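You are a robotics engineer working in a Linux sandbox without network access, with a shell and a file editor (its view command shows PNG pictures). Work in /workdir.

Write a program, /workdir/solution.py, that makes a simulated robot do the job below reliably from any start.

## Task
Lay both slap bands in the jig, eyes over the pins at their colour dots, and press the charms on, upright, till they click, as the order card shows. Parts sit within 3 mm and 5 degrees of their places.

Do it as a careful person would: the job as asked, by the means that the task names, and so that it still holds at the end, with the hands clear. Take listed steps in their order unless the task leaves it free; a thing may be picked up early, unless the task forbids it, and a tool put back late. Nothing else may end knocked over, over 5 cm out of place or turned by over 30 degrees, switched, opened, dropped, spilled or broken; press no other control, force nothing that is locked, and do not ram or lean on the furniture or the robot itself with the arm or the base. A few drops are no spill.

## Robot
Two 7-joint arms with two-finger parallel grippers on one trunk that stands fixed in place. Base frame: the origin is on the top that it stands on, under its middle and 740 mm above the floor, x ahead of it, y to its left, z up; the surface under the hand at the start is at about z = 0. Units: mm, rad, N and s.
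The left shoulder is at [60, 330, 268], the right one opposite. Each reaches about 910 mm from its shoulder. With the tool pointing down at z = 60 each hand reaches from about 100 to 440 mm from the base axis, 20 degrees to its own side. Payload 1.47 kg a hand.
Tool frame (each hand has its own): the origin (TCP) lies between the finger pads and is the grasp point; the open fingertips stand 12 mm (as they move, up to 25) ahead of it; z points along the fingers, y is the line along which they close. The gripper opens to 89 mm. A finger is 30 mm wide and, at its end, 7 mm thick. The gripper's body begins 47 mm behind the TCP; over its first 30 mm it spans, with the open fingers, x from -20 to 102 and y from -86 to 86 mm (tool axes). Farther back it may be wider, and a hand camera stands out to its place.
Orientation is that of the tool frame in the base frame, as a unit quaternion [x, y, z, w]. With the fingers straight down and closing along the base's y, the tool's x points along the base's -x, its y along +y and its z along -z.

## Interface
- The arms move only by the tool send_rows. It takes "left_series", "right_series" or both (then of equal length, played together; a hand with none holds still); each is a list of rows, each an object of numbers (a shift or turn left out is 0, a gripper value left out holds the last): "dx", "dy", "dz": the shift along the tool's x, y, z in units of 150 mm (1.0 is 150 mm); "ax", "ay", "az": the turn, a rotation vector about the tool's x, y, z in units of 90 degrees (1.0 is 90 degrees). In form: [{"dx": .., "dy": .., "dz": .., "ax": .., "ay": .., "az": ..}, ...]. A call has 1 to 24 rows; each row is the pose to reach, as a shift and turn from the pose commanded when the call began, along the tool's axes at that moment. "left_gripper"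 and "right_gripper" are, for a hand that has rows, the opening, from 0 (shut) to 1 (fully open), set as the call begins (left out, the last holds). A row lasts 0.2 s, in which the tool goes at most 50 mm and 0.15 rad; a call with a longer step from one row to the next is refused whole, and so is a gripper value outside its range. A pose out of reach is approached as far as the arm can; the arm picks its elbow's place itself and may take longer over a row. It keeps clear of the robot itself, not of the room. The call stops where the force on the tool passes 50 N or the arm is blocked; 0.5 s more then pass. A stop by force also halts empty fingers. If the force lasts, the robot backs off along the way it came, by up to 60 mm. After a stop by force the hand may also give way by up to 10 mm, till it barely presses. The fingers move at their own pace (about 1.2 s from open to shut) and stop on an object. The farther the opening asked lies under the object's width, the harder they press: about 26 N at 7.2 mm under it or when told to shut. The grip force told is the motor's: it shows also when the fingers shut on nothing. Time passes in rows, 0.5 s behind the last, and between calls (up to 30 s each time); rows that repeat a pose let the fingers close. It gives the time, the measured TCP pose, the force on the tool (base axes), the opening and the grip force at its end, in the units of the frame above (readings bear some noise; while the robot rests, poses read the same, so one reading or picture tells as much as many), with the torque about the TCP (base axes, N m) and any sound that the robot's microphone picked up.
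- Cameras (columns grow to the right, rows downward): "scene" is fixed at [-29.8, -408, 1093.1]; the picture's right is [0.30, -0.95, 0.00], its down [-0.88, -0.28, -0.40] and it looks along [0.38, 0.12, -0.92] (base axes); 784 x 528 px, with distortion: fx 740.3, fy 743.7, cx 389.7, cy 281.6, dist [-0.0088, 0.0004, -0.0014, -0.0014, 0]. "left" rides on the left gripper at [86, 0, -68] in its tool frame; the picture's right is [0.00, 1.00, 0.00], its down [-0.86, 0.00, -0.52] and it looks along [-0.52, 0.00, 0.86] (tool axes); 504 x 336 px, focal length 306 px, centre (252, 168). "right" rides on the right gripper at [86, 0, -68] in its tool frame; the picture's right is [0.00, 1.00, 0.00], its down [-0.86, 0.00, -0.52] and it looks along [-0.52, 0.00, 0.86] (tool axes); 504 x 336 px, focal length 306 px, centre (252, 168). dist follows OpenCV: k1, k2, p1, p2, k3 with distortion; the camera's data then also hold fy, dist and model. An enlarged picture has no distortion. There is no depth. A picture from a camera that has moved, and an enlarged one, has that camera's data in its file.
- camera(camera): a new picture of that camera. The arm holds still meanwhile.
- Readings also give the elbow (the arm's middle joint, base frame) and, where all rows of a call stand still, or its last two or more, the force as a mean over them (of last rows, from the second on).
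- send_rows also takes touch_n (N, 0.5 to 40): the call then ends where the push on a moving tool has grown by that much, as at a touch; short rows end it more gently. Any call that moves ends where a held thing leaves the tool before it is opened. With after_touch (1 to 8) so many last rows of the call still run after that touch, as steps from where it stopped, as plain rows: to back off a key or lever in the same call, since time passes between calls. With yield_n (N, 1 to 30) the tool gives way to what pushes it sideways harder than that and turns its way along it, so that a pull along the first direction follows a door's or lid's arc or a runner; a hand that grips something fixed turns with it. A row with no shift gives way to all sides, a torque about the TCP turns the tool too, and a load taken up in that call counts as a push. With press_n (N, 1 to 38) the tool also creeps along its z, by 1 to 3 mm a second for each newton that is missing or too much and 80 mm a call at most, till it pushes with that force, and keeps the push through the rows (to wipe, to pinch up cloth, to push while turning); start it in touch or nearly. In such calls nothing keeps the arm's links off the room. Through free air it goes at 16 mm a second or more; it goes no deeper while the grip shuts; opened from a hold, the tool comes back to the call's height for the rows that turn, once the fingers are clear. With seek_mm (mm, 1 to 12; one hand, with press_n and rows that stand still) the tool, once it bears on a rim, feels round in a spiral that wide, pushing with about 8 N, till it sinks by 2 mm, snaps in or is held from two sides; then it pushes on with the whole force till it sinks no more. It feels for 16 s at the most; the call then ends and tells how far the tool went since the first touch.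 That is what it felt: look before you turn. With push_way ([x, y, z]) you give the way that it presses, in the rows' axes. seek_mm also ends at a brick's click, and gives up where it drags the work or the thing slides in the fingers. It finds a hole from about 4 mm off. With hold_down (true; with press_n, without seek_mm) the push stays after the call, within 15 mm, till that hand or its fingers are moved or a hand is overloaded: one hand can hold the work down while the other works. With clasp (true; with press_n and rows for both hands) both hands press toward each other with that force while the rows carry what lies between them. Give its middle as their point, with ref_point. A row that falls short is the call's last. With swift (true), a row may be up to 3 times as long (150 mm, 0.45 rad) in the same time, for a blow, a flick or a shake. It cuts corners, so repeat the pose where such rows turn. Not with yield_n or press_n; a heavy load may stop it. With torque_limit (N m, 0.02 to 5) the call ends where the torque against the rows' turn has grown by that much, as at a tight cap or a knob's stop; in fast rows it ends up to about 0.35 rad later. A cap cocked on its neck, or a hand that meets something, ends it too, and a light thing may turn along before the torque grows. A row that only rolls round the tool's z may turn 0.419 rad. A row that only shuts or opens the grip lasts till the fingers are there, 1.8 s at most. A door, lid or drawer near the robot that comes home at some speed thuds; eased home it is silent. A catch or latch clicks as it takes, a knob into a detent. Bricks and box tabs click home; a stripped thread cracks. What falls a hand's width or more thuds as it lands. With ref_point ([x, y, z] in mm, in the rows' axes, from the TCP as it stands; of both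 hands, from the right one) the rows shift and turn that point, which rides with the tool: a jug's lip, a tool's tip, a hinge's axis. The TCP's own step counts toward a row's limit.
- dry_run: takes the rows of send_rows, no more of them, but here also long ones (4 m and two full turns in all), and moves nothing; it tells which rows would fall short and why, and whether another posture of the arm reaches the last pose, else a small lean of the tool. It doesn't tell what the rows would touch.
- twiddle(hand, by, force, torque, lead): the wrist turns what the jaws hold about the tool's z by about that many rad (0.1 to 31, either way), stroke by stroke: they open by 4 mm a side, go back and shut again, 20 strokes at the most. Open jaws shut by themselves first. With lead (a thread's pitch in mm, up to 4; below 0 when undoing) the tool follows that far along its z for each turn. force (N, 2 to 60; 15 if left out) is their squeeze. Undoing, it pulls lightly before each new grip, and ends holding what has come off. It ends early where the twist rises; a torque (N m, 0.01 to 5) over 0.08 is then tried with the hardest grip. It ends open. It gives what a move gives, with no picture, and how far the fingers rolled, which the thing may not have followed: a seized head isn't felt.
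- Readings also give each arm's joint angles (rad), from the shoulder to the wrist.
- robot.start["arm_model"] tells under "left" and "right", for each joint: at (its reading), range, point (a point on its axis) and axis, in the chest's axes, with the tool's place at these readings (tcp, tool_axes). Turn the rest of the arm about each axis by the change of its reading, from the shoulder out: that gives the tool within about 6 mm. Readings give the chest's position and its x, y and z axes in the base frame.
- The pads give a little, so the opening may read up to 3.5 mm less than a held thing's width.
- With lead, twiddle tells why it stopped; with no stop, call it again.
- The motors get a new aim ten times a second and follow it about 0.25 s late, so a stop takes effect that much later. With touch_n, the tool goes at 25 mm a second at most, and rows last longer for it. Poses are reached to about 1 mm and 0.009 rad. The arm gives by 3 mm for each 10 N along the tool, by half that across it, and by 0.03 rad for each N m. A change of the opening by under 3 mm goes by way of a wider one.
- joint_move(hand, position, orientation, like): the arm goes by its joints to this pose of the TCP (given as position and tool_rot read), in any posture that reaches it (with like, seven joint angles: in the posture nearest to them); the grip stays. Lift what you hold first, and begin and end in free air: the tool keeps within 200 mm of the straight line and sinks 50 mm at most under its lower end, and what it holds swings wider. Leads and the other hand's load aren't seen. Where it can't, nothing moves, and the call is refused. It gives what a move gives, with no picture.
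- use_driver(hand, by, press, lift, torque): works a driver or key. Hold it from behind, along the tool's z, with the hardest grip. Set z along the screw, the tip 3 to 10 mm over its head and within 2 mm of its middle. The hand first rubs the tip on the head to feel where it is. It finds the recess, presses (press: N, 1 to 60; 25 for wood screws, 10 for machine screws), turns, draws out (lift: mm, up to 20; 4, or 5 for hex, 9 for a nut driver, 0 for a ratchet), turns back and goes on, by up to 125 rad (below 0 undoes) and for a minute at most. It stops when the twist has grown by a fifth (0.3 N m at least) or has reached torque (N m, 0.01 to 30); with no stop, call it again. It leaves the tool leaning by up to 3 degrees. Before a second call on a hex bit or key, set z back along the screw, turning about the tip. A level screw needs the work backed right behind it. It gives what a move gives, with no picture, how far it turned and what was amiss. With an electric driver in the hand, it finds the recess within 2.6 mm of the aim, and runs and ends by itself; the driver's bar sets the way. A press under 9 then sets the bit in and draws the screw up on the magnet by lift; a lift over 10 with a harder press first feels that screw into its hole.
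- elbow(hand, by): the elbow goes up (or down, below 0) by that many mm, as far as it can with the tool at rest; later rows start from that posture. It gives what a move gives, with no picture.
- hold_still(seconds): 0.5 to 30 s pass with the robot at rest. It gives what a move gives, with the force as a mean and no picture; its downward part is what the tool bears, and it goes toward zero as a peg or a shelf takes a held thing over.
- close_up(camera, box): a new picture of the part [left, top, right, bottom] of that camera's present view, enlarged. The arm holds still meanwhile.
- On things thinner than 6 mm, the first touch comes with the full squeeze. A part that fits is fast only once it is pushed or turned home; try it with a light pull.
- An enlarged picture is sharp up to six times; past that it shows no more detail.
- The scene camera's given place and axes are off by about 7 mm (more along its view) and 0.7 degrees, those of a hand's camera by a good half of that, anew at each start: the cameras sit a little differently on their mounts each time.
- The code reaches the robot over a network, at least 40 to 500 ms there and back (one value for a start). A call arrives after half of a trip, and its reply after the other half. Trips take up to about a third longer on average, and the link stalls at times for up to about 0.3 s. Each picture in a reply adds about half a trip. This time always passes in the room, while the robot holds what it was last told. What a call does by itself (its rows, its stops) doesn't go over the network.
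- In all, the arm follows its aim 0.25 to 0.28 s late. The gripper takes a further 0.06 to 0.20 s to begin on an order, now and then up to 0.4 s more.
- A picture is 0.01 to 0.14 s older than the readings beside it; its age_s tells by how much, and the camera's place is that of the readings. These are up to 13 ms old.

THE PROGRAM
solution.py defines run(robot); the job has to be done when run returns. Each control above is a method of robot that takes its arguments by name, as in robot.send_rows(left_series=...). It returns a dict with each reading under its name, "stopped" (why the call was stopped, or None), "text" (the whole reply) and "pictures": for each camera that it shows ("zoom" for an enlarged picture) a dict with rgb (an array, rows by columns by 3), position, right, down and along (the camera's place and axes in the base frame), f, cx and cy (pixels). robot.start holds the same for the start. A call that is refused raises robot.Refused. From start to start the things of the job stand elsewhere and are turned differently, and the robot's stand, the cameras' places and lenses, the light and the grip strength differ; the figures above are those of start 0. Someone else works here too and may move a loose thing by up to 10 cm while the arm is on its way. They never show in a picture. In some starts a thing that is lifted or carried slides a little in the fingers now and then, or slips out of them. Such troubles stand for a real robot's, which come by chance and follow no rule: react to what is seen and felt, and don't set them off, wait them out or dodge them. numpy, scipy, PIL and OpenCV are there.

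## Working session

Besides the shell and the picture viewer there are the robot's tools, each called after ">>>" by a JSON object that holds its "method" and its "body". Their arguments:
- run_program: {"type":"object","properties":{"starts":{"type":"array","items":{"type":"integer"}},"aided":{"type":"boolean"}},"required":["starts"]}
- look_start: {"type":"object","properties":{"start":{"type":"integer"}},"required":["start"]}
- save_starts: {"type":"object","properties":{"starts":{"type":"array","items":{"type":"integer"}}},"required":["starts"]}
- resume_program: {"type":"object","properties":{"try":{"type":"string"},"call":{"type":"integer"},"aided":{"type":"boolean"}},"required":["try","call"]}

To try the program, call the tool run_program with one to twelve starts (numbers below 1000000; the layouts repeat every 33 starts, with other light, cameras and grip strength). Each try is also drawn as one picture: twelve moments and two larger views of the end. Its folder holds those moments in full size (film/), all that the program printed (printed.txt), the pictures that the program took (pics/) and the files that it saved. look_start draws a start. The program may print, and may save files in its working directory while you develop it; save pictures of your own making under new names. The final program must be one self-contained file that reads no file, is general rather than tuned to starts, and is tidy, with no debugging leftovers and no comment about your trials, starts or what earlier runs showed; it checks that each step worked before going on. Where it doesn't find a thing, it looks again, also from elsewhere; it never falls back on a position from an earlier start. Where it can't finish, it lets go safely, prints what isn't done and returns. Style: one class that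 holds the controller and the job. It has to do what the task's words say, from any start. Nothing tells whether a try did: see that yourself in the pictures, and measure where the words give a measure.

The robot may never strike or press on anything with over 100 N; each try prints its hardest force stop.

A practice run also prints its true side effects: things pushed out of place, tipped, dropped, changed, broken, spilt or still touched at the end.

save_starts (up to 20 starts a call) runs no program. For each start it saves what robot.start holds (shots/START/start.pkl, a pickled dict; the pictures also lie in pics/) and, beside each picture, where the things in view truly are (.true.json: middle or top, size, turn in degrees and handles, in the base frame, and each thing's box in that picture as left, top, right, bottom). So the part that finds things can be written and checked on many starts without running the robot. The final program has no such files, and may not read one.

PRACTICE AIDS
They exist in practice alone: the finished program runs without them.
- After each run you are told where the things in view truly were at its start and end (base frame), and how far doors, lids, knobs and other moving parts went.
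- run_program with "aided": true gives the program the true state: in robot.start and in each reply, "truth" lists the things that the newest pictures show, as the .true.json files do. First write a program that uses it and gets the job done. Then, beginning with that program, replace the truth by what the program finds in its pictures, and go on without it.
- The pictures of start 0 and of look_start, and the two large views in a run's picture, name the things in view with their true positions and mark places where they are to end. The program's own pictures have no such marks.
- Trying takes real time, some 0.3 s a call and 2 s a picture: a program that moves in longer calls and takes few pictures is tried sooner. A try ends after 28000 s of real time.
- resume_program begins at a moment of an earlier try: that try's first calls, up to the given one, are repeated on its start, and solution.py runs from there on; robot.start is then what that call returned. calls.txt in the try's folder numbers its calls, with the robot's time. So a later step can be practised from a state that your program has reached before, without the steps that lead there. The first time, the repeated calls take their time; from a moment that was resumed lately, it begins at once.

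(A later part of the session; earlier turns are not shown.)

View /workdir/v/a.png

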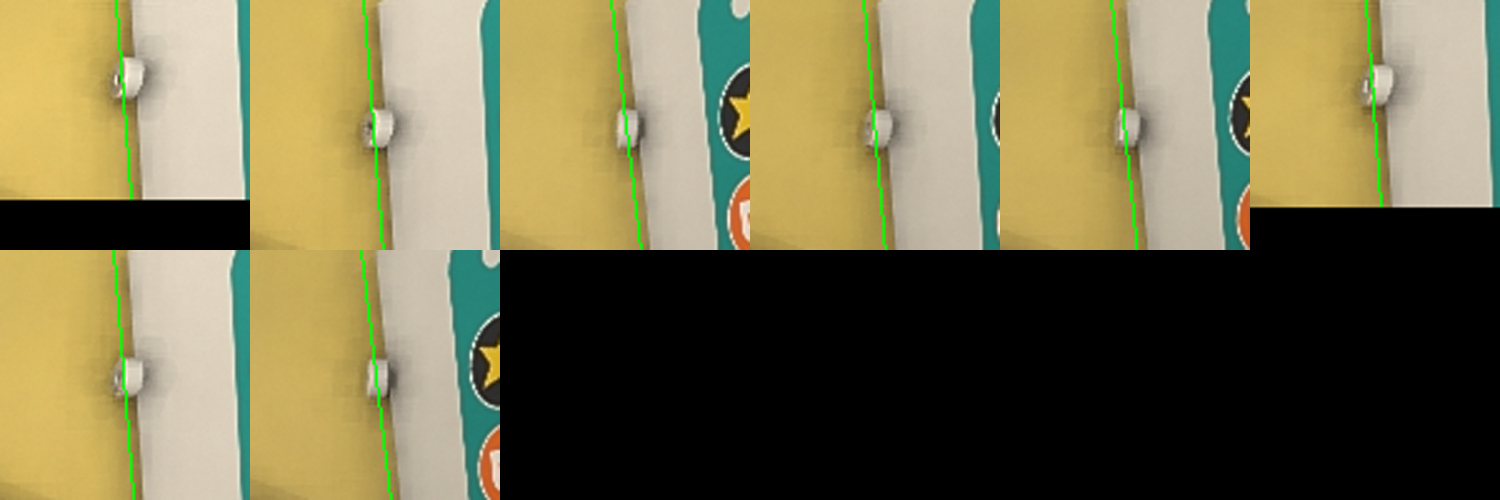

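```bash
cd /workdir && cp -r src src_v9 && sed -n '/^def tool/,/^def finger_corners/p' src/a_head.py && sed -n '/^def on_map/,/^def /p' src/c_survey.py | head -8; grep -n "self.free(" src/*.py | cut -c1-140; tail -25 src/d_card.py; cat /tmp/ed.py; grep -n "def \|^class" dev/tail.py | head -40
```

```text
def tool(place, yaw, pitch=0.0):
    """A tool that points down, with its camera on the side that yaw names."""
    return level(place, yaw) @ frame(turn=(np.pi, 0, 0)) @ frame(turn=(0, pitch, 0))


def heading(pose):
    return np.arctan2(pose[1, 0], pose[0, 0])


def tilt(pose):
    return np.arccos(np.clip(pose[2, 2], -1, 1))


def facing(pose):
    """The way over the table to which a pose leans."""
    return np.arctan2(pose[1, 2], pose[0, 2])


def turn_between(a, b):
    return Rotation.from_matrix(a[:3, :3].T @ b[:3, :3]).as_rotvec()


def carry(pose, points):
    return np.asarray(points, float) @ pose[:3, :3].T + pose[:3, 3]


def raised(pose, by):
    return frame((0, 0, by)) @ pose


def apart(a, b):
    """The distance over the table between two poses."""
    return norm(a[:2, 3] - b[:2, 3])


def lattice(xs, ys, zs):
    return np.array(list(product(xs, ys, zs)), float)


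def ring(x, y, z, radius, angles=np.arange(0, 360, 10)):
    a = rad(angles)
    return np.c_[x + radius * np.cos(a), y + radius * np.sin(a), np.full(len(a), z)]


def tip_reach(opening):
    """How far the fingertips stand ahead of the TCP."""
    return np.sqrt(55.0 ** 2 - ((opening - 18.0) / 2) ** 2) - 29.6


def finger_corners(opening, side):
def on_map(image, places):
    """Reads a map of the table at these places."""
    cells = (np.asarray(places, float)[..., :2] - MAP[0, 0]) / MAP_STEP
    return sample(image.astype(np.float32), cells[..., ::-1])


def mosaic(views, images, z):
src/f_ctrl.py:116:                and self.free([raised(pose, by) for by in (0, 35, 70)], opening, load))
src/f_ctrl.py:156:                if self.free(sum(legs[1:], [goal]), opening, load):
        if len(contour) > 60:
            smooth = ndimage.gaussian_filter1d(contour[:, 0].astype(float), 4, axis=0, mode='wrap')[::4]
            points = ((smooth + 0.5) / 4 - 0.5) * FACE_STEP + FACE[0, 0, :2]
            parts.append(outline(np.c_[points, np.zeros(len(points))], convex=False))
    free = (ndimage.distance_transform_edt(~mask) * FACE_STEP > 0.8) & (FACE_RADIUS < 7.5)
    design = Thing(mask=mask.astype(np.float32), contrast=ink - paint, parts=parts, body=FACE[free][::37])
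    design.rosette, design.middle, design.stretch = rosette(design.mask)
    inked = FACE[mask]
    design.shape = (np.vstack([part.points for part in parts]) - inked.mean(0)) / np.sqrt(inked.var(0).sum())
    folds = [n for n in range(1, 9) if mismatch(design, design, 2 * np.pi / n) < 0.1]
    design.round = len(folds) == 8
    design.folds = 2 if design.round else max(folds)
    return design


def mismatch(a, b, turn=0.0):
    """About the widest gap between the outlines of two designs, as a share of their size."""
    gaps = norm(a.shape[:, None] - carry(level((0, 0, 0), turn), b.shape), axis=2)
    return max(np.percentile(gaps.min(axis), 97) for axis in (0, 1))


def same_colours(a, b):
    """Whether two contrasts of sign against ground agree in sense and hue."""
    hue_a, hue_b = a - a.mean(), b - b.mean()
    return a.mean() * b.mean() > 0 and hue_a @ hue_b > 0.8 * norm(hue_a) * norm(hue_b) and norm(hue_a) > 0.06 * norm(a)
def sub(f,a,b,n=1):
    f='/workdir/src/'+f;s=open(f).read(); assert s.count(a)==n,(f,a,s.count(a)); open(f,'w').write(s.replace(a,b))
def between(f,a,b,new):
    f='/workdir/src/'+f;s=open(f).read(); assert s.count(a)==1,(f,a,s.count(a));i=s.index(a);j=s.index(b,i+1) if b else len(s);open(f,'w').write(s[:i]+new+s[j:])
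5:def _six(T): return ' '.join(f'{v:.1f}' for v in [*T[:3,3]])+f' y{np.degrees(heading(T)):.2f} t{np.degrees(min(tilt(T),np.pi-tilt(T))):.1f}'
7:def _who(n=2): return '/'.join([f.name for f in _tb.extract_stack()[:-1] if f.name not in _SKIP][-n:])
8:class _Rec:
9:    def __init__(s,robot):
11:    def __getattr__(s,name):
12:        def call(**k):
30:def fit(views,model,*a,**k):
35:def _idx(d): return [x is d for x in _job.designs].index(True)
36:def size_up(view,charm):
39:def find_fallen(views,place):
43:def refit(view,charm,guess,*a):
47:def _spy(name,show):
49:    def _wrapped(self,*a,**k):
59:def _step(self):
67:def run(robot):
```

```bash
cd /workdir; ls; wc -l src/*.py; cat /tmp/ed.py; cat dev/build.sh
```

```text
dev
pics
plot_layouts.py
runs
shots
solution.py
src
src_v1
src_v2
src_v3
src_v4
src_v5
src_v5b
src_v6
src_v7
src_v8
src_v9
start0
v
   145 src/a_head.py
   167 src/b_vision.py
   127 src/c_survey.py
   108 src/d_card.py
   200 src/e_charm.py
   352 src/f_ctrl.py
   245 src/g_find.py
   594 src/h_job.py
  1938 total
def sub(f,a,b,n=1):
    f='/workdir/src/'+f;s=open(f).read(); assert s.count(a)==n,(f,a,s.count(a)); open(f,'w').write(s.replace(a,b))
def between(f,a,b,new):
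    f='/workdir/src/'+f;s=open(f).read(); assert s.count(a)==1,(f,a,s.count(a));i=s.index(a);j=s.index(b,i+1) if b else len(s);open(f,'w').write(s[:i]+new+s[j:])
#!/bin/bash
cd /workdir; cat src/[a-h]_*.py > solution.py
[ "$1" = final ] || cat dev/tail.py >> solution.py
python3 -c "import ast;ast.parse(open('solution.py').read())" && wc -l solution.py
```

```bash
cd /workdir; cat src/h_job.py
```

```text
    # ------------------------------------------------------------ taking and leaving things

    def plans(self, hand, grasp, release, opening, cost, **more):
        """Yields the plan to carry a thing between these tool poses, if the hand can do so."""
        posture = self.posture_for(hand, grasp, release)
        if all(self.within(hand, pose, opening, posture) for pose in (grasp, release)):
            tight = max(0.0, 1 - min(self.slack(hand, pose, posture) for pose in (grasp, release)) / 15)
            yield Thing(hand=hand, grasp=grasp, release=release, opening=opening, posture=posture,
                        cost=cost + tight + 0.8 * abs(posture), **more)

    def choose(self, plans):
        def cost(plan):
            poses = self.pose(plan.hand), plan.grasp, plan.release
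            rolls = [self.roll(plan.hand, pose, plan.posture) for pose in poses]
            return plan.cost + 0.2 * np.abs(np.diff(rolls)).sum() + 0.6 * (plan.hand != self.hand)

        return min(plans, key=cost, default=None)

    def hover(self, plan, height=HOVER):
        self.use(plan.hand)
        self.travel(raised(plan.grasp, height - plan.grasp[2, 3]), plan.opening, plan.grasp, plan.posture)

    def take(self, thing, points, grasp, opening, width, shortfall=2.2):
        """Comes down on a thing, to the grasp or a touch at most this far above it, and shuts the fingers."""
        self.move(raised(grasp, 14), 30, opening=opening)
        self.settle(raised(grasp, 14), [(0, 0, 0)], 1.2)
        for _ in range(3):
            if not self.move(grasp, 3, touch_n=5.0) or abs(self.pose()[2, 3] - grasp[2, 3]) < 1.0:
                break
        blocked = self.now['stopped'] and self.pose()[2, 3] - grasp[2, 3] > shortfall
        if not blocked:
            self.grip(width - 8)
        if blocked or abs(self.opening() - width + 0.5) > 3:
            self.barred += [(hand, grasp @ level((0, 0, 0), turn)) for hand, turn in product(SIDE, (0, np.pi))]
            self.leads.append(thing)
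            self.grip(opening)
            raise RuntimeError('the fingers came down on something' if blocked else 'the thing is not in the fingers')
        self.held = Thing(grasp=inv(self.pose()) @ thing, points=points, width=width, opening=opening)
        self.held.grasp[1, 3] = 0

    def let_go(self):
        opening, self.held = self.held.opening, None
        self.grip(opening)
        self.move(raised(self.aim[self.hand], 20), 10)

    def free_places(self, held, hand, near, pitch=0.0):
        """Tool poses that set a held thing down on bare table, those near this point first."""
        places = MAP[::13, ::13].reshape(-1, 2)
        places = places[on_map(self.room, places) > 38]
        others = np.reshape([charm.pose[:2, 3] for charm in self.charms + self.fallen], (-1, 2))
        load = carry(held.grasp, held.points)
        lowest = carry(tool((0, 0, 0), 0, pitch), np.vstack([load, finger_corners(held.width, 1)]))[:, 2].min()
        for place in places[np.argsort(norm(places - near[:2], axis=1))]:
            if (norm(others - place, axis=1) > 50).all() and not self.over_jig((*place, 0), 42):
                for roll in rad([120, -120, 90, -90, 150, -150] if pitch else [0, 60, -60, 120, -120]):
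                    pose = tool((0, 0, 0.5 - lowest), self.bearing(hand, frame((*place, 0))) + roll, pitch)
                    pose[:2, 3] = place - carry(pose, load.mean(0))[:2]
                    body = carry(pose, np.vstack([hand_corners(held.opening), WRIST]))
                    if (on_map(self.room, carry(pose, load)).min() > 10
                            and on_map(self.room, body[body[:, 2] < 45]).min() > 0
                            and self.within(hand, pose, held.opening, 0, load)):
                        yield pose

    def set_down(self, release):
        """Puts the held thing on the table and returns where it was left."""
        self.travel(raised(release, 22), onward=release)
        self.move(raised(release, -0.5), 3, touch_n=3.0)
        if self.pose()[2, 3] - release[2, 3] > 6:
            self.room = np.minimum(self.room, norm(MAP - release[:2, 3], axis=2))
            raise RuntimeError('the place was not free')
        left = self.pose() @ self.held.grasp
        self.let_go()
        return level((*left[:2, 3], 0), heading(left))

    def put_aside(self, near):
        """Leaves the held thing on a free place near this point, to be looked for there."""
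        release = next(self.free_places(self.held, self.hand, near), None)
        if release is None:
            raise LookupError('no free place is left on the table')
        self.leads.append(self.set_down(release))

    def recover(self):
        """Leaves the working hand empty and off the work after a step has failed."""
        for attempt in range(5):
            try:
                if self.held and attempt < 3:
                    self.put_aside(self.pose()[:3, 3])
                elif self.held:
                    self.leads.append(self.pose())
                    self.move(raised(self.pose(), 20 - self.pose()[2, 3]), 3, touch_n=3.0)
                    self.let_go()
                self.rise(HOVER)
                return
            except Exception as trouble:
                print('While recovering:', trouble)

    # ------------------------------------------------------------ bands

    @staticmethod
    def band_hold(band, x, yaw):
        """The tool pose, in a band's frame, that takes it by its edges; the fingertips pass it where they can."""
        backed = abs(abs(x) - RIDGE_X) < 22 or min(abs(band[2, 3] - BAND_THICK - floor) for floor in (0, JIG_TOP)) < 1.5
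        return tool((x, 0, tip_reach(BAND_WIDTH) - BAND_THICK - (0.9 if backed else 2.3)), yaw)

    def band_plans(self, band, lane):
        for hand, x, yaw in product(SIDE, BAND_HOLDS, (0, np.pi)):
            hold = self.band_hold(band, x, yaw)
            cost = abs(x) / 50 + 0.3 * (x * np.cos(yaw) > 0) + 0.8 * (abs(abs(x) - RIDGE_X) < 22)
            yield from self.plans(hand, band @ hold, self.lane_pose(lane) @ hold, BAND_OPENING, cost, x=x, yaw=yaw)

    def lay_band(self, lane):
        """Finds a lane's band, takes it by its edges and lays it."""
        band, lane.band = self.find_band(lane) if lane.band is None else lane.band, None
        if tilt(band) > np.pi / 2:
            self.turn_band(band)
            return
        band = level(band[:3, 3], heading(band)) if abs(band[2, 0]) < rad(2) and tilt(band) < LEANING else band
        plan = self.choose(self.band_plans(band, lane))
        if plan is None:
            raise LookupError('no hand reaches both the band and its lane')
        self.hover(plan, 120)
        view = self.look()
        found = self.fit_band([view], lane, band, (2, 2, 1.5, .5, .5, 1))
        if found.score < 0.5 or apart(found.pose, band) > 5:
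            self.leads.append(band)
            raise RuntimeError('the band is no longer where it was seen')
        floors = [JIG_TOP] if self.over_jig(found.pose[:3, 3]) else [0.0, REST_TOP]
        band = laid_flat(view, found.pose, np.add(floors, BAND_THICK))
        self.take(band, BAND_BODY, band @ self.band_hold(band, plan.x, plan.yaw), BAND_OPENING, BAND_WIDTH)
        if not any(self.seat_band(lane, feel) for feel in (False, False, True, True)):
            raise RuntimeError('the band did not go down over its pin')
        lane.laid = True
        self.let_go()

    def turn_band(self, band):
        """Turns over a band that has fallen on its face: one hand lifts it and the other lays it down."""
        back = level(carry(band, (0, 0, -BAND_THICK)), heading(band)) @ frame(turn=(0, -np.arcsin(band[2, 0]), 0))
        plan = self.choose(plan for hand, x, yaw in product(SIDE, BAND_HOLDS, (0, np.pi))
                           for pose in [back @ tool((x, 0, tip_reach(BAND_WIDTH) - 12), yaw)]
                           for plan in self.plans(hand, pose, pose, BAND_OPENING, abs(x) / 50))
        if plan is None:
            raise LookupError('no hand reaches the fallen band')
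        self.hover(plan)
        self.take(back, BAND_BODY, plan.grasp, BAND_OPENING, BAND_WIDTH, 7.5)
        self.hand_over()
        self.put_aside(self.workplace(self.hand))

    def hand_over(self):
        """Holds the band upright between the arms, where the other hand takes it from its other face."""
        giver, held = self.hand, self.held
        offset = np.copysign(56.0, held.grasp[0, 3])
        waiting = {hand: tool((350, side * 170, 220), -side * np.pi / 2) for hand, side in SIDE.items()}
        giving = tool((350, SIDE[giver] * 20, 220 - offset / 2), heading(waiting[giver]), np.pi / 2)
        taking = giving @ frame((offset, 0, held.grasp[2, 3] - 6.5 + tip_reach(BAND_WIDTH)), (np.pi, 0, 0))
        self.travel(waiting[giver], posture=0)
        self.travel(giving)
        with self.other_hand():
            self.travel(waiting[self.hand], BAND_OPENING, posture=0)
            self.travel(taking @ frame((0, 0, -60)))
            self.move(taking @ frame((0, 0, -20)), 20)
            self.settle(taking @ frame((0, 0, -20)), [(0, 0, 0)], 1.2)
            if self.move(taking, 4, touch_n=4.0):
                self.grip(BAND_WIDTH - 8)
        if abs(self.opening(OTHER[giver]) - BAND_WIDTH) < 3.5:
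            self.hand, held.grasp = OTHER[giver], inv(self.pose(OTHER[giver])) @ self.pose() @ held.grasp
        with self.other_hand():
            self.grip(BAND_OPENING)
            self.move(self.aim[self.hand] @ frame((0, 0, -70)), 20)
            self.move(waiting[self.hand])
            self.park(self.hand)
        self.move(waiting[self.hand])
        if self.hand == giver:
            raise RuntimeError('the other hand did not get hold of the band')

    def seat_band(self, lane, feel):
        """Measures the held band and the jig, then lowers the eye over the pin. Returns whether it went down."""
        above = raised(self.lane_pose(lane), 70) @ inv(self.held.grasp)
        inward, ahead = -lane.y * self.jig[:3, 1], (50 + self.held.grasp[0, 3]) * above[:3, 0]
        stations = [frame(shift) @ above for shift in (inward + ahead, ahead, inward)]
        posture = self.posture[self.hand]
        self.travel(next((pose for pose in stations if self.slack(self.hand, pose, posture) > 5), above))
        view = self.look()
        guess = view.tool @ self.held.grasp
        fits = [self.fit_band([view], lane, guess @ frame((slid, 0, 0)), (3, 1.5, 1, .4, 2, 2))
                for slid in (0, -6, 6, -12, 12)]
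        band = max(fits, key=lambda result: result.score - apart(result.pose, guess) / 100)
        if band.score < 0.5:
            raise RuntimeError('the band is not seen in the hand')
        self.held.grasp = inv(view.tool) @ band.pose
        hide(view, carry(band.pose, BAND_BODY), 1.5)
        self.follow_jig(view)
        seated = self.lane_pose(lane) @ inv(self.held.grasp)
        lowest = JIG_TOP + tip_reach(BAND_WIDTH)
        seated = raised(seated, max(0.0, lowest - seated[2, 3]))
        self.travel(raised(seated, 11), onward=seated)
        self.settle(raised(seated, 11), carry(self.held.grasp, [(EYE_X, 0, 0), (GUIDES[0, 0], 0, 0)]), 0.45)
        self.move(raised(seated, -0.5), 1.5, touch_n=3.0)
        if feel and self.pose()[2, 3] - seated[2, 3] > 2.2:
            self.play({self.hand: [self.aim[self.hand]] * 2}, press_n=4.0, seek_mm=3.0)
        return self.pose()[2, 3] - seated[2, 3] < 2.2

    def check_band(self, lane):
        """Looks from both sides whether a band and its charms lie right; where the band does not, notes how it lies."""
        views, verdicts, ends = [], [], np.array([(EYE_X, 0, 0), (GUIDES[0, 0], 0, 0)])
        for side in (1, -1):
            across = heading(self.jig) + side * np.pi / 2
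            views.append(self.look_down_on(self.lane_pose(lane)[:3, 3], 220, across, 2 * np.pi, 0.0))
            self.follow_jig(views[-1])
            found = self.laid_band(views[-1], lane, 0.7)
            misses = carry(inv(self.lane_pose(lane)) @ found.pose, ends) - ends
            verdicts.append(found.agree[0] > 0.6 and max(end_marks(found)) >= 5 and np.abs(misses).max() < 2.0)
        filled = [slot for slot in self.slots if slot.lane is lane and slot.charm]
        lane.laid = lane.done = any(verdicts) if filled else all(verdicts)
        for slot in filled:
            askew = self.measure_on_stud(slot, self.slot_pose(slot))
            slot.done = slot.done and askew is not None and abs(askew) < rad(3.5)
        if not lane.done:
            found = self.fit_band(views, lane, self.lane_pose(lane), (4, 4, 3, 2, 2, 2), (7, 5, 3, 2, 1, 0.7))
            if found.score > 0.6 and min(end_marks(found)) >= 5:
                lane.band = found.pose
            else:
                self.leads.append(self.lane_pose(lane))

    # ------------------------------------------------------------ bringing charms

    def jig_points(self, near):
        """Points (x, y, top) of the jig and of all that stands on it round a place, but for a stud right there."""
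        points = [lattice(np.linspace(-140, 140, 71), np.linspace(-75, 75, 31), [0])]
        points += [guide + lattice((-4, 0, 4), (-3.5, 3.5), [4]) for guide in GUIDES]
        for lane in self.lanes:
            points += [lattice(np.arange(-114, 115, 4), lane.y + np.array([-12, 0, 12]), [BAND_THICK])]
            points += [disc_points((EYE_X, lane.y), 8.0, [2.5])]
        for slot in self.slots:
            if apart(self.slot_pose(slot), near) > 8:
                top, radii = (BAND_THICK + CHARM_THICK, (5, 10)) if slot.charm else (BAND_THICK + 5, [3])
                points.append(disc_points((slot.x, slot.lane.y), top, radii))
        points = carry(self.jig, np.vstack(points))
        return points[norm(points[:, :2] - near[:2, 3], axis=1) < 45]

    def obstacles(self, charm):
        gaps = norm(self.spots[:, :2] - charm.pose[:2, 3], axis=1)
        others = [disc_points(place, BOARD_TOP + CHARM_THICK) for place in self.spots[(gaps > 20) & (gaps < 60)]]
        return np.vstack([charm.clutter, self.jig_points(charm.pose)] + others)

    @staticmethod
    def charm_grasp(charm, yaw, offset=0.0, pitch=0.0):
        """The tool pose that takes a charm at this pose with this yaw, the charm this far off the pads' middle."""
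        middle = carry(charm, CHARM_MIDDLE)
        tips = middle[2] - 2.0 if tilt(charm) < LEANING else max(middle[2] - 2.0, BOARD_TOP + 1.5)
        return tool((*middle[:2], tips + 8 * abs(pitch)), yaw, pitch) @ frame((-offset, 0, -tip_reach(CHARM_WIDTH)))

    def holds(self, slot):
        """The ways in which a hand could hold a charm that sits on this stud; across the band is best."""
        seat, holds = self.slot_pose(slot), []
        obstacles = self.jig_points(seat)
        for turn, offset in product(rad(np.arange(0, 360, 15)), (0, 6, -6)):
            pose = self.charm_grasp(seat, heading(seat) + turn, offset)
            if not underfoot(pose, obstacles):
                cost = 0.6 * abs(np.sin(turn)) + abs(offset) / 8
< truncated lines 261-302 >
... charm, slots):
        """The next move of a charm: onto a stud, else to where it can go onto one, else nearer to the hand for it."""
        def ready(moved):
            return any(self.charm_plans(moved, holds[:6]))

        def handy(moved):
            return NEAR < norm(self.spoke(setter, moved.pose)) < FAR - 100

        holds = sorted((hold for slot in slots for hold in self.holds(slot)), key=lambda hold: hold.cost)
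        if not holds:
            raise LookupError('no hand reaches the stud')
        setter, near = holds[0].hand, self.workplace(holds[0].hand)
        plan = (self.choose(self.charm_plans(charm, holds))
                or self.choose(plan for hand in SIDE for plan in self.relay_plans(charm, hand, near, ready))
                or not handy(charm) and self.choose(self.relay_plans(charm, OTHER[setter], near, handy)))
        if not plan:
            raise LookupError('no hand can take this charm to its stud')
        return plan

    def forget(self, charm):
        self.charms = [other for other in self.charms if other is not charm]
        self.spots = self.spots[norm(self.spots[:, :2] - charm.pose[:2, 3], axis=1) > 20]

    def bring_charm(self, charm, slots):
        """Sets a charm on one of these studs, by way of a free place if need be."""
        looks = 0
        for _ in range(10):
            plan = self.plan_charm(charm, slots)
            there = apart(self.pose(), plan.grasp) < 30 and norm(turn_between(self.pose(), plan.grasp)) < 0.6
            if looks and there and plan.hand == self.hand and plan.posture == self.posture[self.hand]:
                self.forget(charm)
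                self.take(charm.pose, CHARM_BODY, plan.grasp, CHARM_OPENING, CHARM_WIDTH)
                if plan.slot:
                    self.seat_charm(charm, plan)
                    return
                charm, looks = self.charm_at(charm.design, self.set_down(plan.release)), 0
                self.charms.append(charm)
                continue
            self.hover(plan)
            if looks < 2:
                self.forget(charm)
                expected, charm, looks = charm.pose, self.measure_charm(charm.design, charm.pose[:3, 3]), looks + 1
                if charm is None:
                    self.leads.append(expected)
                    raise RuntimeError('a charm is no longer where it was seen')
                for slot in self.slots:
                    if slot.design is charm.design and not slot.charm and apart(self.slot_pose(slot), charm.pose) < 2.5:
                        slot.charm = charm
                        return
                self.charms.append(charm)
        raise RuntimeError('the charm could not be brought into a good grasp')

    def tip_plans(self, charm):
        """Ways to take a fallen charm and let it go on a free place, tipped toward lying face up."""
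        obstacles, middle, lean = self.obstacles(charm), carry(charm.pose, CHARM_MIDDLE), tilt(charm.pose)
        if lean > np.pi - LEANING:
            turns, pitches, bite = np.arange(0, 360, 30), (-13, 64), (3, 0.2)
        elif lean > rad(120):
            turns, pitches, bite = (0, 180), (0, 60), (4, 1.5)
        else:
            turns, pitches, bite = (0, 180), (0, 50), (5, 4.0)
        for hand, turn in product(SIDE, turns):
            grasp = tool(middle, facing(charm.pose) + rad(turn), rad(pitches[0]))
            grasp = grasp @ frame((bite[0], 0, bite[1] - tip_reach(CHARM_WIDTH)))
            cost = underfoot(grasp, obstacles) / 3 + 6 * (len(turns) == 2 and turn > 0)
            if self.within(hand, grasp, CHARM_OPENING, self.posture_for(hand, grasp)):
                releases = self.free_places(self.would_hold(grasp, charm), hand, self.workplace(hand), rad(pitches[1]))
                for release in islice(releases, 12):
                    yield from self.plans(hand, grasp, release, CHARM_OPENING, cost)

    def right_charm(self, charm):
        """Looks from two sides at a charm that has fallen on its edge or its face, and tips it on by a quarter turn."""
        views, ahead = [], facing(charm.pose)
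        for turn in (0, np.pi):
            middle = carry(charm.pose, CHARM_MIDDLE)
            top = self.look_down_on(middle, 190, ahead + turn, 2 * np.pi, rad(-10))
            views.append(self.look(middle, 3.0))
        charm.pose = find_fallen(views, middle)
        if charm.pose is None:
            raise RuntimeError('what seemed a fallen charm is none')
        lift = min(CHARM_LEVELS - CHARM_THICK - carry(charm.pose, CHARM_BODY)[:, 2].min(), key=abs)
        charm.pose = raised(charm.pose, lift * (abs(lift) < 3.4))
        charm.clutter = self.clutter(top, charm.pose)
        plan = self.choose(self.tip_plans(charm))
        if plan is None:
            raise LookupError('no hand can tip the fallen charm')
        self.hover(plan)
        self.forget(charm)
        self.take(charm.pose, CHARM_BODY, plan.grasp, CHARM_OPENING, CHARM_WIDTH)
        self.leads.append(self.set_down(plan.release))

    # ------------------------------------------------------------ putting charms on

    def find_stud(self, slot, held=None):
        """The pose in which this stud's charm is to end, from a picture of its band under the hand."""
        view = self.look()
        if held is not None:
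            hide(view, carry(held, CHARM_BODY))
        found = self.laid_band(view, slot.lane)
        seat = level(carry(found.pose, (slot.x, 0, CHARM_THICK)), heading(found.pose))
        if found.agree[0] < 0.6 or found.score < 0.3 or apart(seat, self.slot_pose(slot)) > 4:
            slot.lane.done = False
            raise RuntimeError('the band is not seen in its place')
        self.note_jig(frame(0.5 * (seat - self.slot_pose(slot))[:3, 3]) @ self.jig)
        return seat

    @staticmethod
    def askew(design, pose, seat):
        return wrap(heading(pose) - heading(seat), 2 * np.pi / design.folds)

    def measure_held(self, charm):
        """Measures how the charm sits in the fingers; if it has slid, its height and lean are left free."""
        guess = self.pose() @ self.held.grasp
        view = self.look(guess[:3, 3], 4.0)
        found = refit(view, charm, guess, (1.5, 1.5, .1, .5, .5, 4), (2.0, 1.2, 0.7, 0.5, 0.4))
        if not found.sure or found.score < 0.7 or apart(found.pose, guess) > 1.8:
            guesses = [frame(view.tool[:3, :3] @ slid) @ guess for slid in lattice((-4, 0, 4), [0], (0, 3))]
            found = max((refit(view, charm, pose, (3, 3, 3, 8, 8, 8)) for pose in guesses),
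                        key=lambda result: result.score)
        if not found.sure or tilt(found.pose) > LEANING:
            raise RuntimeError('the charm has shifted in the fingers')
        self.held.grasp = inv(view.tool) @ found.pose
        return found.pose

    def seat_charm(self, charm, plan):
        """Lowers the held charm onto its stud, upright, and lets go of it."""
        seated, self.stud = plan.release, plan.slot
        self.stud.clicked = False
        for _ in range(3):
            self.travel(raised(seated, 48), onward=seated)
            held = self.measure_held(charm)
            seat = self.find_stud(self.stud, held)
            charm.pose = level(seat[:3, 3], heading(held) - self.askew(charm.design, held, seat))
            seated = charm.pose @ inv(self.held.grasp)
            if underfoot(seated, self.jig_points(seat), 0.0):
                raise RuntimeError('the charm has turned in the fingers')
            self.move(raised(seated, 8), 15)
            self.settle(raised(seated, 8), [self.held.grasp[:3, 3]], 0.5)
            self.move(raised(seated, -0.5), 1.2, touch_n=4.0)
            if not self.stud.clicked and self.pose()[2, 3] - seated[2, 3] > 2.5:
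                self.play({self.hand: [self.aim[self.hand]] * 2}, press_n=6.0, seek_mm=3.0)
            if self.stud.clicked or self.pose()[2, 3] - seated[2, 3] < 2.5:
                self.stud.charm = charm
                self.let_go()
                return
        raise RuntimeError('the charm did not go down over its stud')

    def measure_on_stud(self, slot, seat):
        """By how much the charm on this stud stands askew, or None if it is not seen there."""
        charm, view = slot.charm, self.look(seat[:3, 3], 4.0)
        guesses = [level(seat[:3, 3], heading(charm.pose) + turn) for turn in rad([0, 12, -12, 24, -24, 36, -36])]
        found = max((refit(view, charm, pose, (2, 2, .3, .5, .5, 8)) for pose in guesses),
                    key=lambda result: result.likeness + result.score)
        if not found.sure or apart(found.pose, seat) > 3:
            return None
        flat = level(found.pose[:3, 3], heading(found.pose))
        flat = flat @ upright(view, flat @ charm.printed, charm.design)
        charm.pose = level((*flat[:2, 3], seat[2, 3]), heading(flat))
        return self.askew(charm.design, flat, seat)

    def twist(self, charm, hold, by):
        """Turns a charm on its stud."""
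        start, end = (self.charm_grasp(charm.pose, heading(hold.grasp) + side * by / 2, hold.offset)
                      for side in (-1, 1))
        self.take(charm.pose, CHARM_BODY, start, CHARM_OPENING, CHARM_WIDTH)
        self.move(end @ inv(start) @ self.aim[self.hand], torque_limit=0.3)
        charm.pose = level(charm.pose[:3, 3], heading(charm.pose) + by)
        self.let_go()

    def press(self, charm, hold, force):
        """Presses a charm down with the shut fingertips."""
        touching = tool(charm.pose[:3, 3], heading(hold.grasp)) @ frame((-0.4 * hold.offset, 0, -tip_reach(0)))
        self.move(raised(touching, 12), 15, opening=0.0)
        self.move(raised(touching, 3), 5)
        self.move(raised(touching, -force / 2.2), 1.5, touch_n=force)
        self.move(raised(self.aim[self.hand], 12), 6)

    def fasten(self, slot):
        """Sees to it that the charm on this stud stands upright and has clicked."""
        pushes, self.stud = list(PUSHES), slot
        for _ in range(8):
            hold = self.choose(self.holds(slot))
            if hold is None:
                raise LookupError('no hand reaches the charm on its stud')
            self.hover(hold, hold.grasp[2, 3] + 48)
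            askew = self.measure_on_stud(slot, self.find_stud(slot))
            if askew is None:
                slot.charm = None
                self.leads.append(self.slot_pose(slot))
                raise RuntimeError('the charm is not seen on its stud')
            if abs(askew) > rad(2.6 if slot.clicked and not slot.design.round else 2.0):
                self.twist(slot.charm, hold, -np.clip(askew, -rad(24), rad(24)))
            elif slot.clicked:
                slot.done, slot.failures = True, 0
                return
            elif pushes:
                self.press(slot.charm, hold, pushes.pop(0))
            else:
                break
        raise RuntimeError('the charm would not stand upright' if slot.clicked else 'the charm did not click')

    def next_charm(self, slots):
        """Deals with a charm that the order still needs: first one astray on the jig, then those for cramped studs."""
        def room(slot):
            return min(NEAR, *(norm(self.spoke(hand, self.slot_pose(slot))) for hand in SIDE))

        def rank(charm):
            return (not self.over_jig(charm.pose[:3, 3]),
                    min(room(slot) for slot in slots if slot.design is charm.design),
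                    norm(self.spoke(self.hand, charm.pose)) > FAR,
                    apart(charm.pose, self.jig))

        charm = min((c for c in self.charms if any(slot.design is c.design for slot in slots)), key=rank, default=None)
        if self.fallen and self.tips < 2 * ATTEMPTS and (charm is None or self.over_jig(self.fallen[-1].pose[:3, 3])):
            self.tips += 1
            self.right_charm(self.fallen.pop())
            return
        if charm is None:
            self.survey(for_charms=True)
            for slot in slots:
                slot.failures += 2 * all(other.design is not slot.design for other in self.charms)
            return
        slots = [slot for slot in slots if slot.design is charm.design]
        for slot in slots:
            slot.failures += 1
        self.bring_charm(charm, [slot for slot in slots if room(slot) == min(map(room, slots))])
        for slot in slots:
            slot.failures = 0

    # ------------------------------------------------------------ the whole job

    def step(self):
        """Does the next thing that is missing. Returns False when nothing is left that can be done."""
        lanes = [lane for lane in self.lanes if not lane.done and (lane.laid or lane.failures < ATTEMPTS)]
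        slots = [slot for slot in self.slots if slot.lane.done and not slot.done and slot.failures < ATTEMPTS]
        loose = [slot for slot in slots if slot.charm]
        if not self.jig_known:
            self.find_jig()
        elif not self.slots:
            self.read_card()
        elif len(self.calibrated) < 2:
            self.calibrate(min(set(SIDE) - self.calibrated, key=lambda hand: hand != self.hand))
        elif self.table is None:
            self.map_table()
        elif lanes:
            lanes[0].failures += not lanes[0].laid
            (self.check_band if lanes[0].laid else self.lay_band)(lanes[0])
        elif loose:
            loose[0].failures += 2
            self.fasten(loose[0])
        elif slots and self.leads:
            self.search(self.leads.pop()[:3, 3])
        elif slots:
            self.next_charm(slots)
        elif not self.reviewed:
            self.reviewed = True
            for part in self.lanes + self.slots:
                part.failures = 0
            for lane in self.lanes:
                lane.done = False
        else:
            return False
        return True

    def run(self):
        setbacks = record = 0
        while setbacks < 20:
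            try:
                if not self.step():
                    break
            except Exception as trouble:
                print('Setback:', trouble)
                setbacks += 1
                self.recover()
                if isinstance(trouble, LookupError):
                    self.barred.clear()
            progress = sum(part.done for part in self.lanes + self.slots)
            if progress > record:
                setbacks, record = 0, progress
        for hand in SIDE:
            try:
                self.park(hand)
            except Exception as trouble:
                print('While parking:', trouble)
        missing = [] if self.slots else ['reading the order card']
        missing += [f'band {index + 1}' for index, lane in enumerate(self.lanes) if not lane.done]
        missing += [f'charm {index % 7 + 1} of band {index // 7 + 1}'
                    for index, slot in enumerate(self.slots) if not slot.done]
        print('Not done: ' + ', '.join(missing) if missing else 'Both bands are laid and all charms are on.')


def run(robot):
    Bracelets(robot).run()
```

```bash
cd /workdir; sed -n 258,306p src/h_job.py
```

```text
            pose = self.charm_grasp(seat, heading(seat) + turn, offset)
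            if not underfoot(pose, obstacles):
                cost = 0.6 * abs(np.sin(turn)) + abs(offset) / 8
                holds += [plan for hand in SIDE
                          for plan in self.plans(hand, pose, pose, CHARM_OPENING, cost, slot=slot, offset=offset)]
        return holds

    def charm_plans(self, charm, holds):
        """Ways to take a flat charm so that it comes upright into one of these holds."""
        obstacles = self.obstacles(charm)
        for hold, fold in product(holds, range(charm.design.folds * (tilt(charm.pose) < LEANING))):
            turn = heading(hold.release) - heading(self.jig) + 2 * np.pi * fold / charm.design.folds
            grasp = self.charm_grasp(charm.pose, heading(charm.pose) + turn, hold.offset)
            if not underfoot(grasp, obstacles):
                yield from self.plans(hold.hand, grasp, hold.release, CHARM_OPENING, hold.cost, slot=hold.slot)

    def relay_plans(self, charm, hand, near, suits):
        """Ways for this hand to bring a charm to a free place on the table, near a point, where it suits."""
        obstacles, leaning, grasps = self.obstacles(charm), tilt(charm.pose) > LEANING, []
        turns = rad([0, 10, -10, 180, 170, 190] if leaning else np.arange(0, 360, 15))
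        for turn, (offset, pitch) in product(turns, ((0, 0), (7, 0), (-7, 0), (0, rad(15)), (0, -rad(15)))):
            pose = self.charm_grasp(charm.pose, facing(charm.pose) + turn, offset, pitch)
            cost = abs(offset) / 10 + 20 * abs(pitch) + leaning * (abs(np.sin(turn)) + 0.3 * abs(turn))
            grasps += self.plans(hand, pose, pose, CHARM_OPENING, cost + underfoot(pose, obstacles), pitch=pitch)
        for plan in sorted(grasps, key=lambda plan: plan.cost)[:3]:
            held = self.would_hold(plan.grasp, charm)
            for release in self.free_places(held, hand, near, plan.pitch):
                relays = list(self.plans(hand, plan.grasp, release, CHARM_OPENING, plan.cost, slot=None))
                if relays and suits(self.charm_at(charm.design, release @ held.grasp)):
                    yield from relays
                    break

    def workplace(self, hand):
        """A place that this hand reaches with ease and the other one too."""
        return np.array([320.0, 0.3 * self.base[hand][1]])

    @staticmethod
    def would_hold(grasp, charm):
        return Thing(grasp=inv(grasp) @ charm.pose, points=CHARM_BODY, width=CHARM_WIDTH, opening=CHARM_OPENING)

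    @staticmethod
    def charm_at(design, pose):
        return Thing(design=design, pose=level((*pose[:2, 3], CHARM_THICK), heading(pose)), clutter=np.empty((0, 3)))

    def plan_charm(self, charm, slots):
        """The next move of a charm: onto a stud, else to where it can go onto one, else nearer to the hand for it."""
        def ready(moved):
            return any(self.charm_plans(moved, holds[:6]))
```

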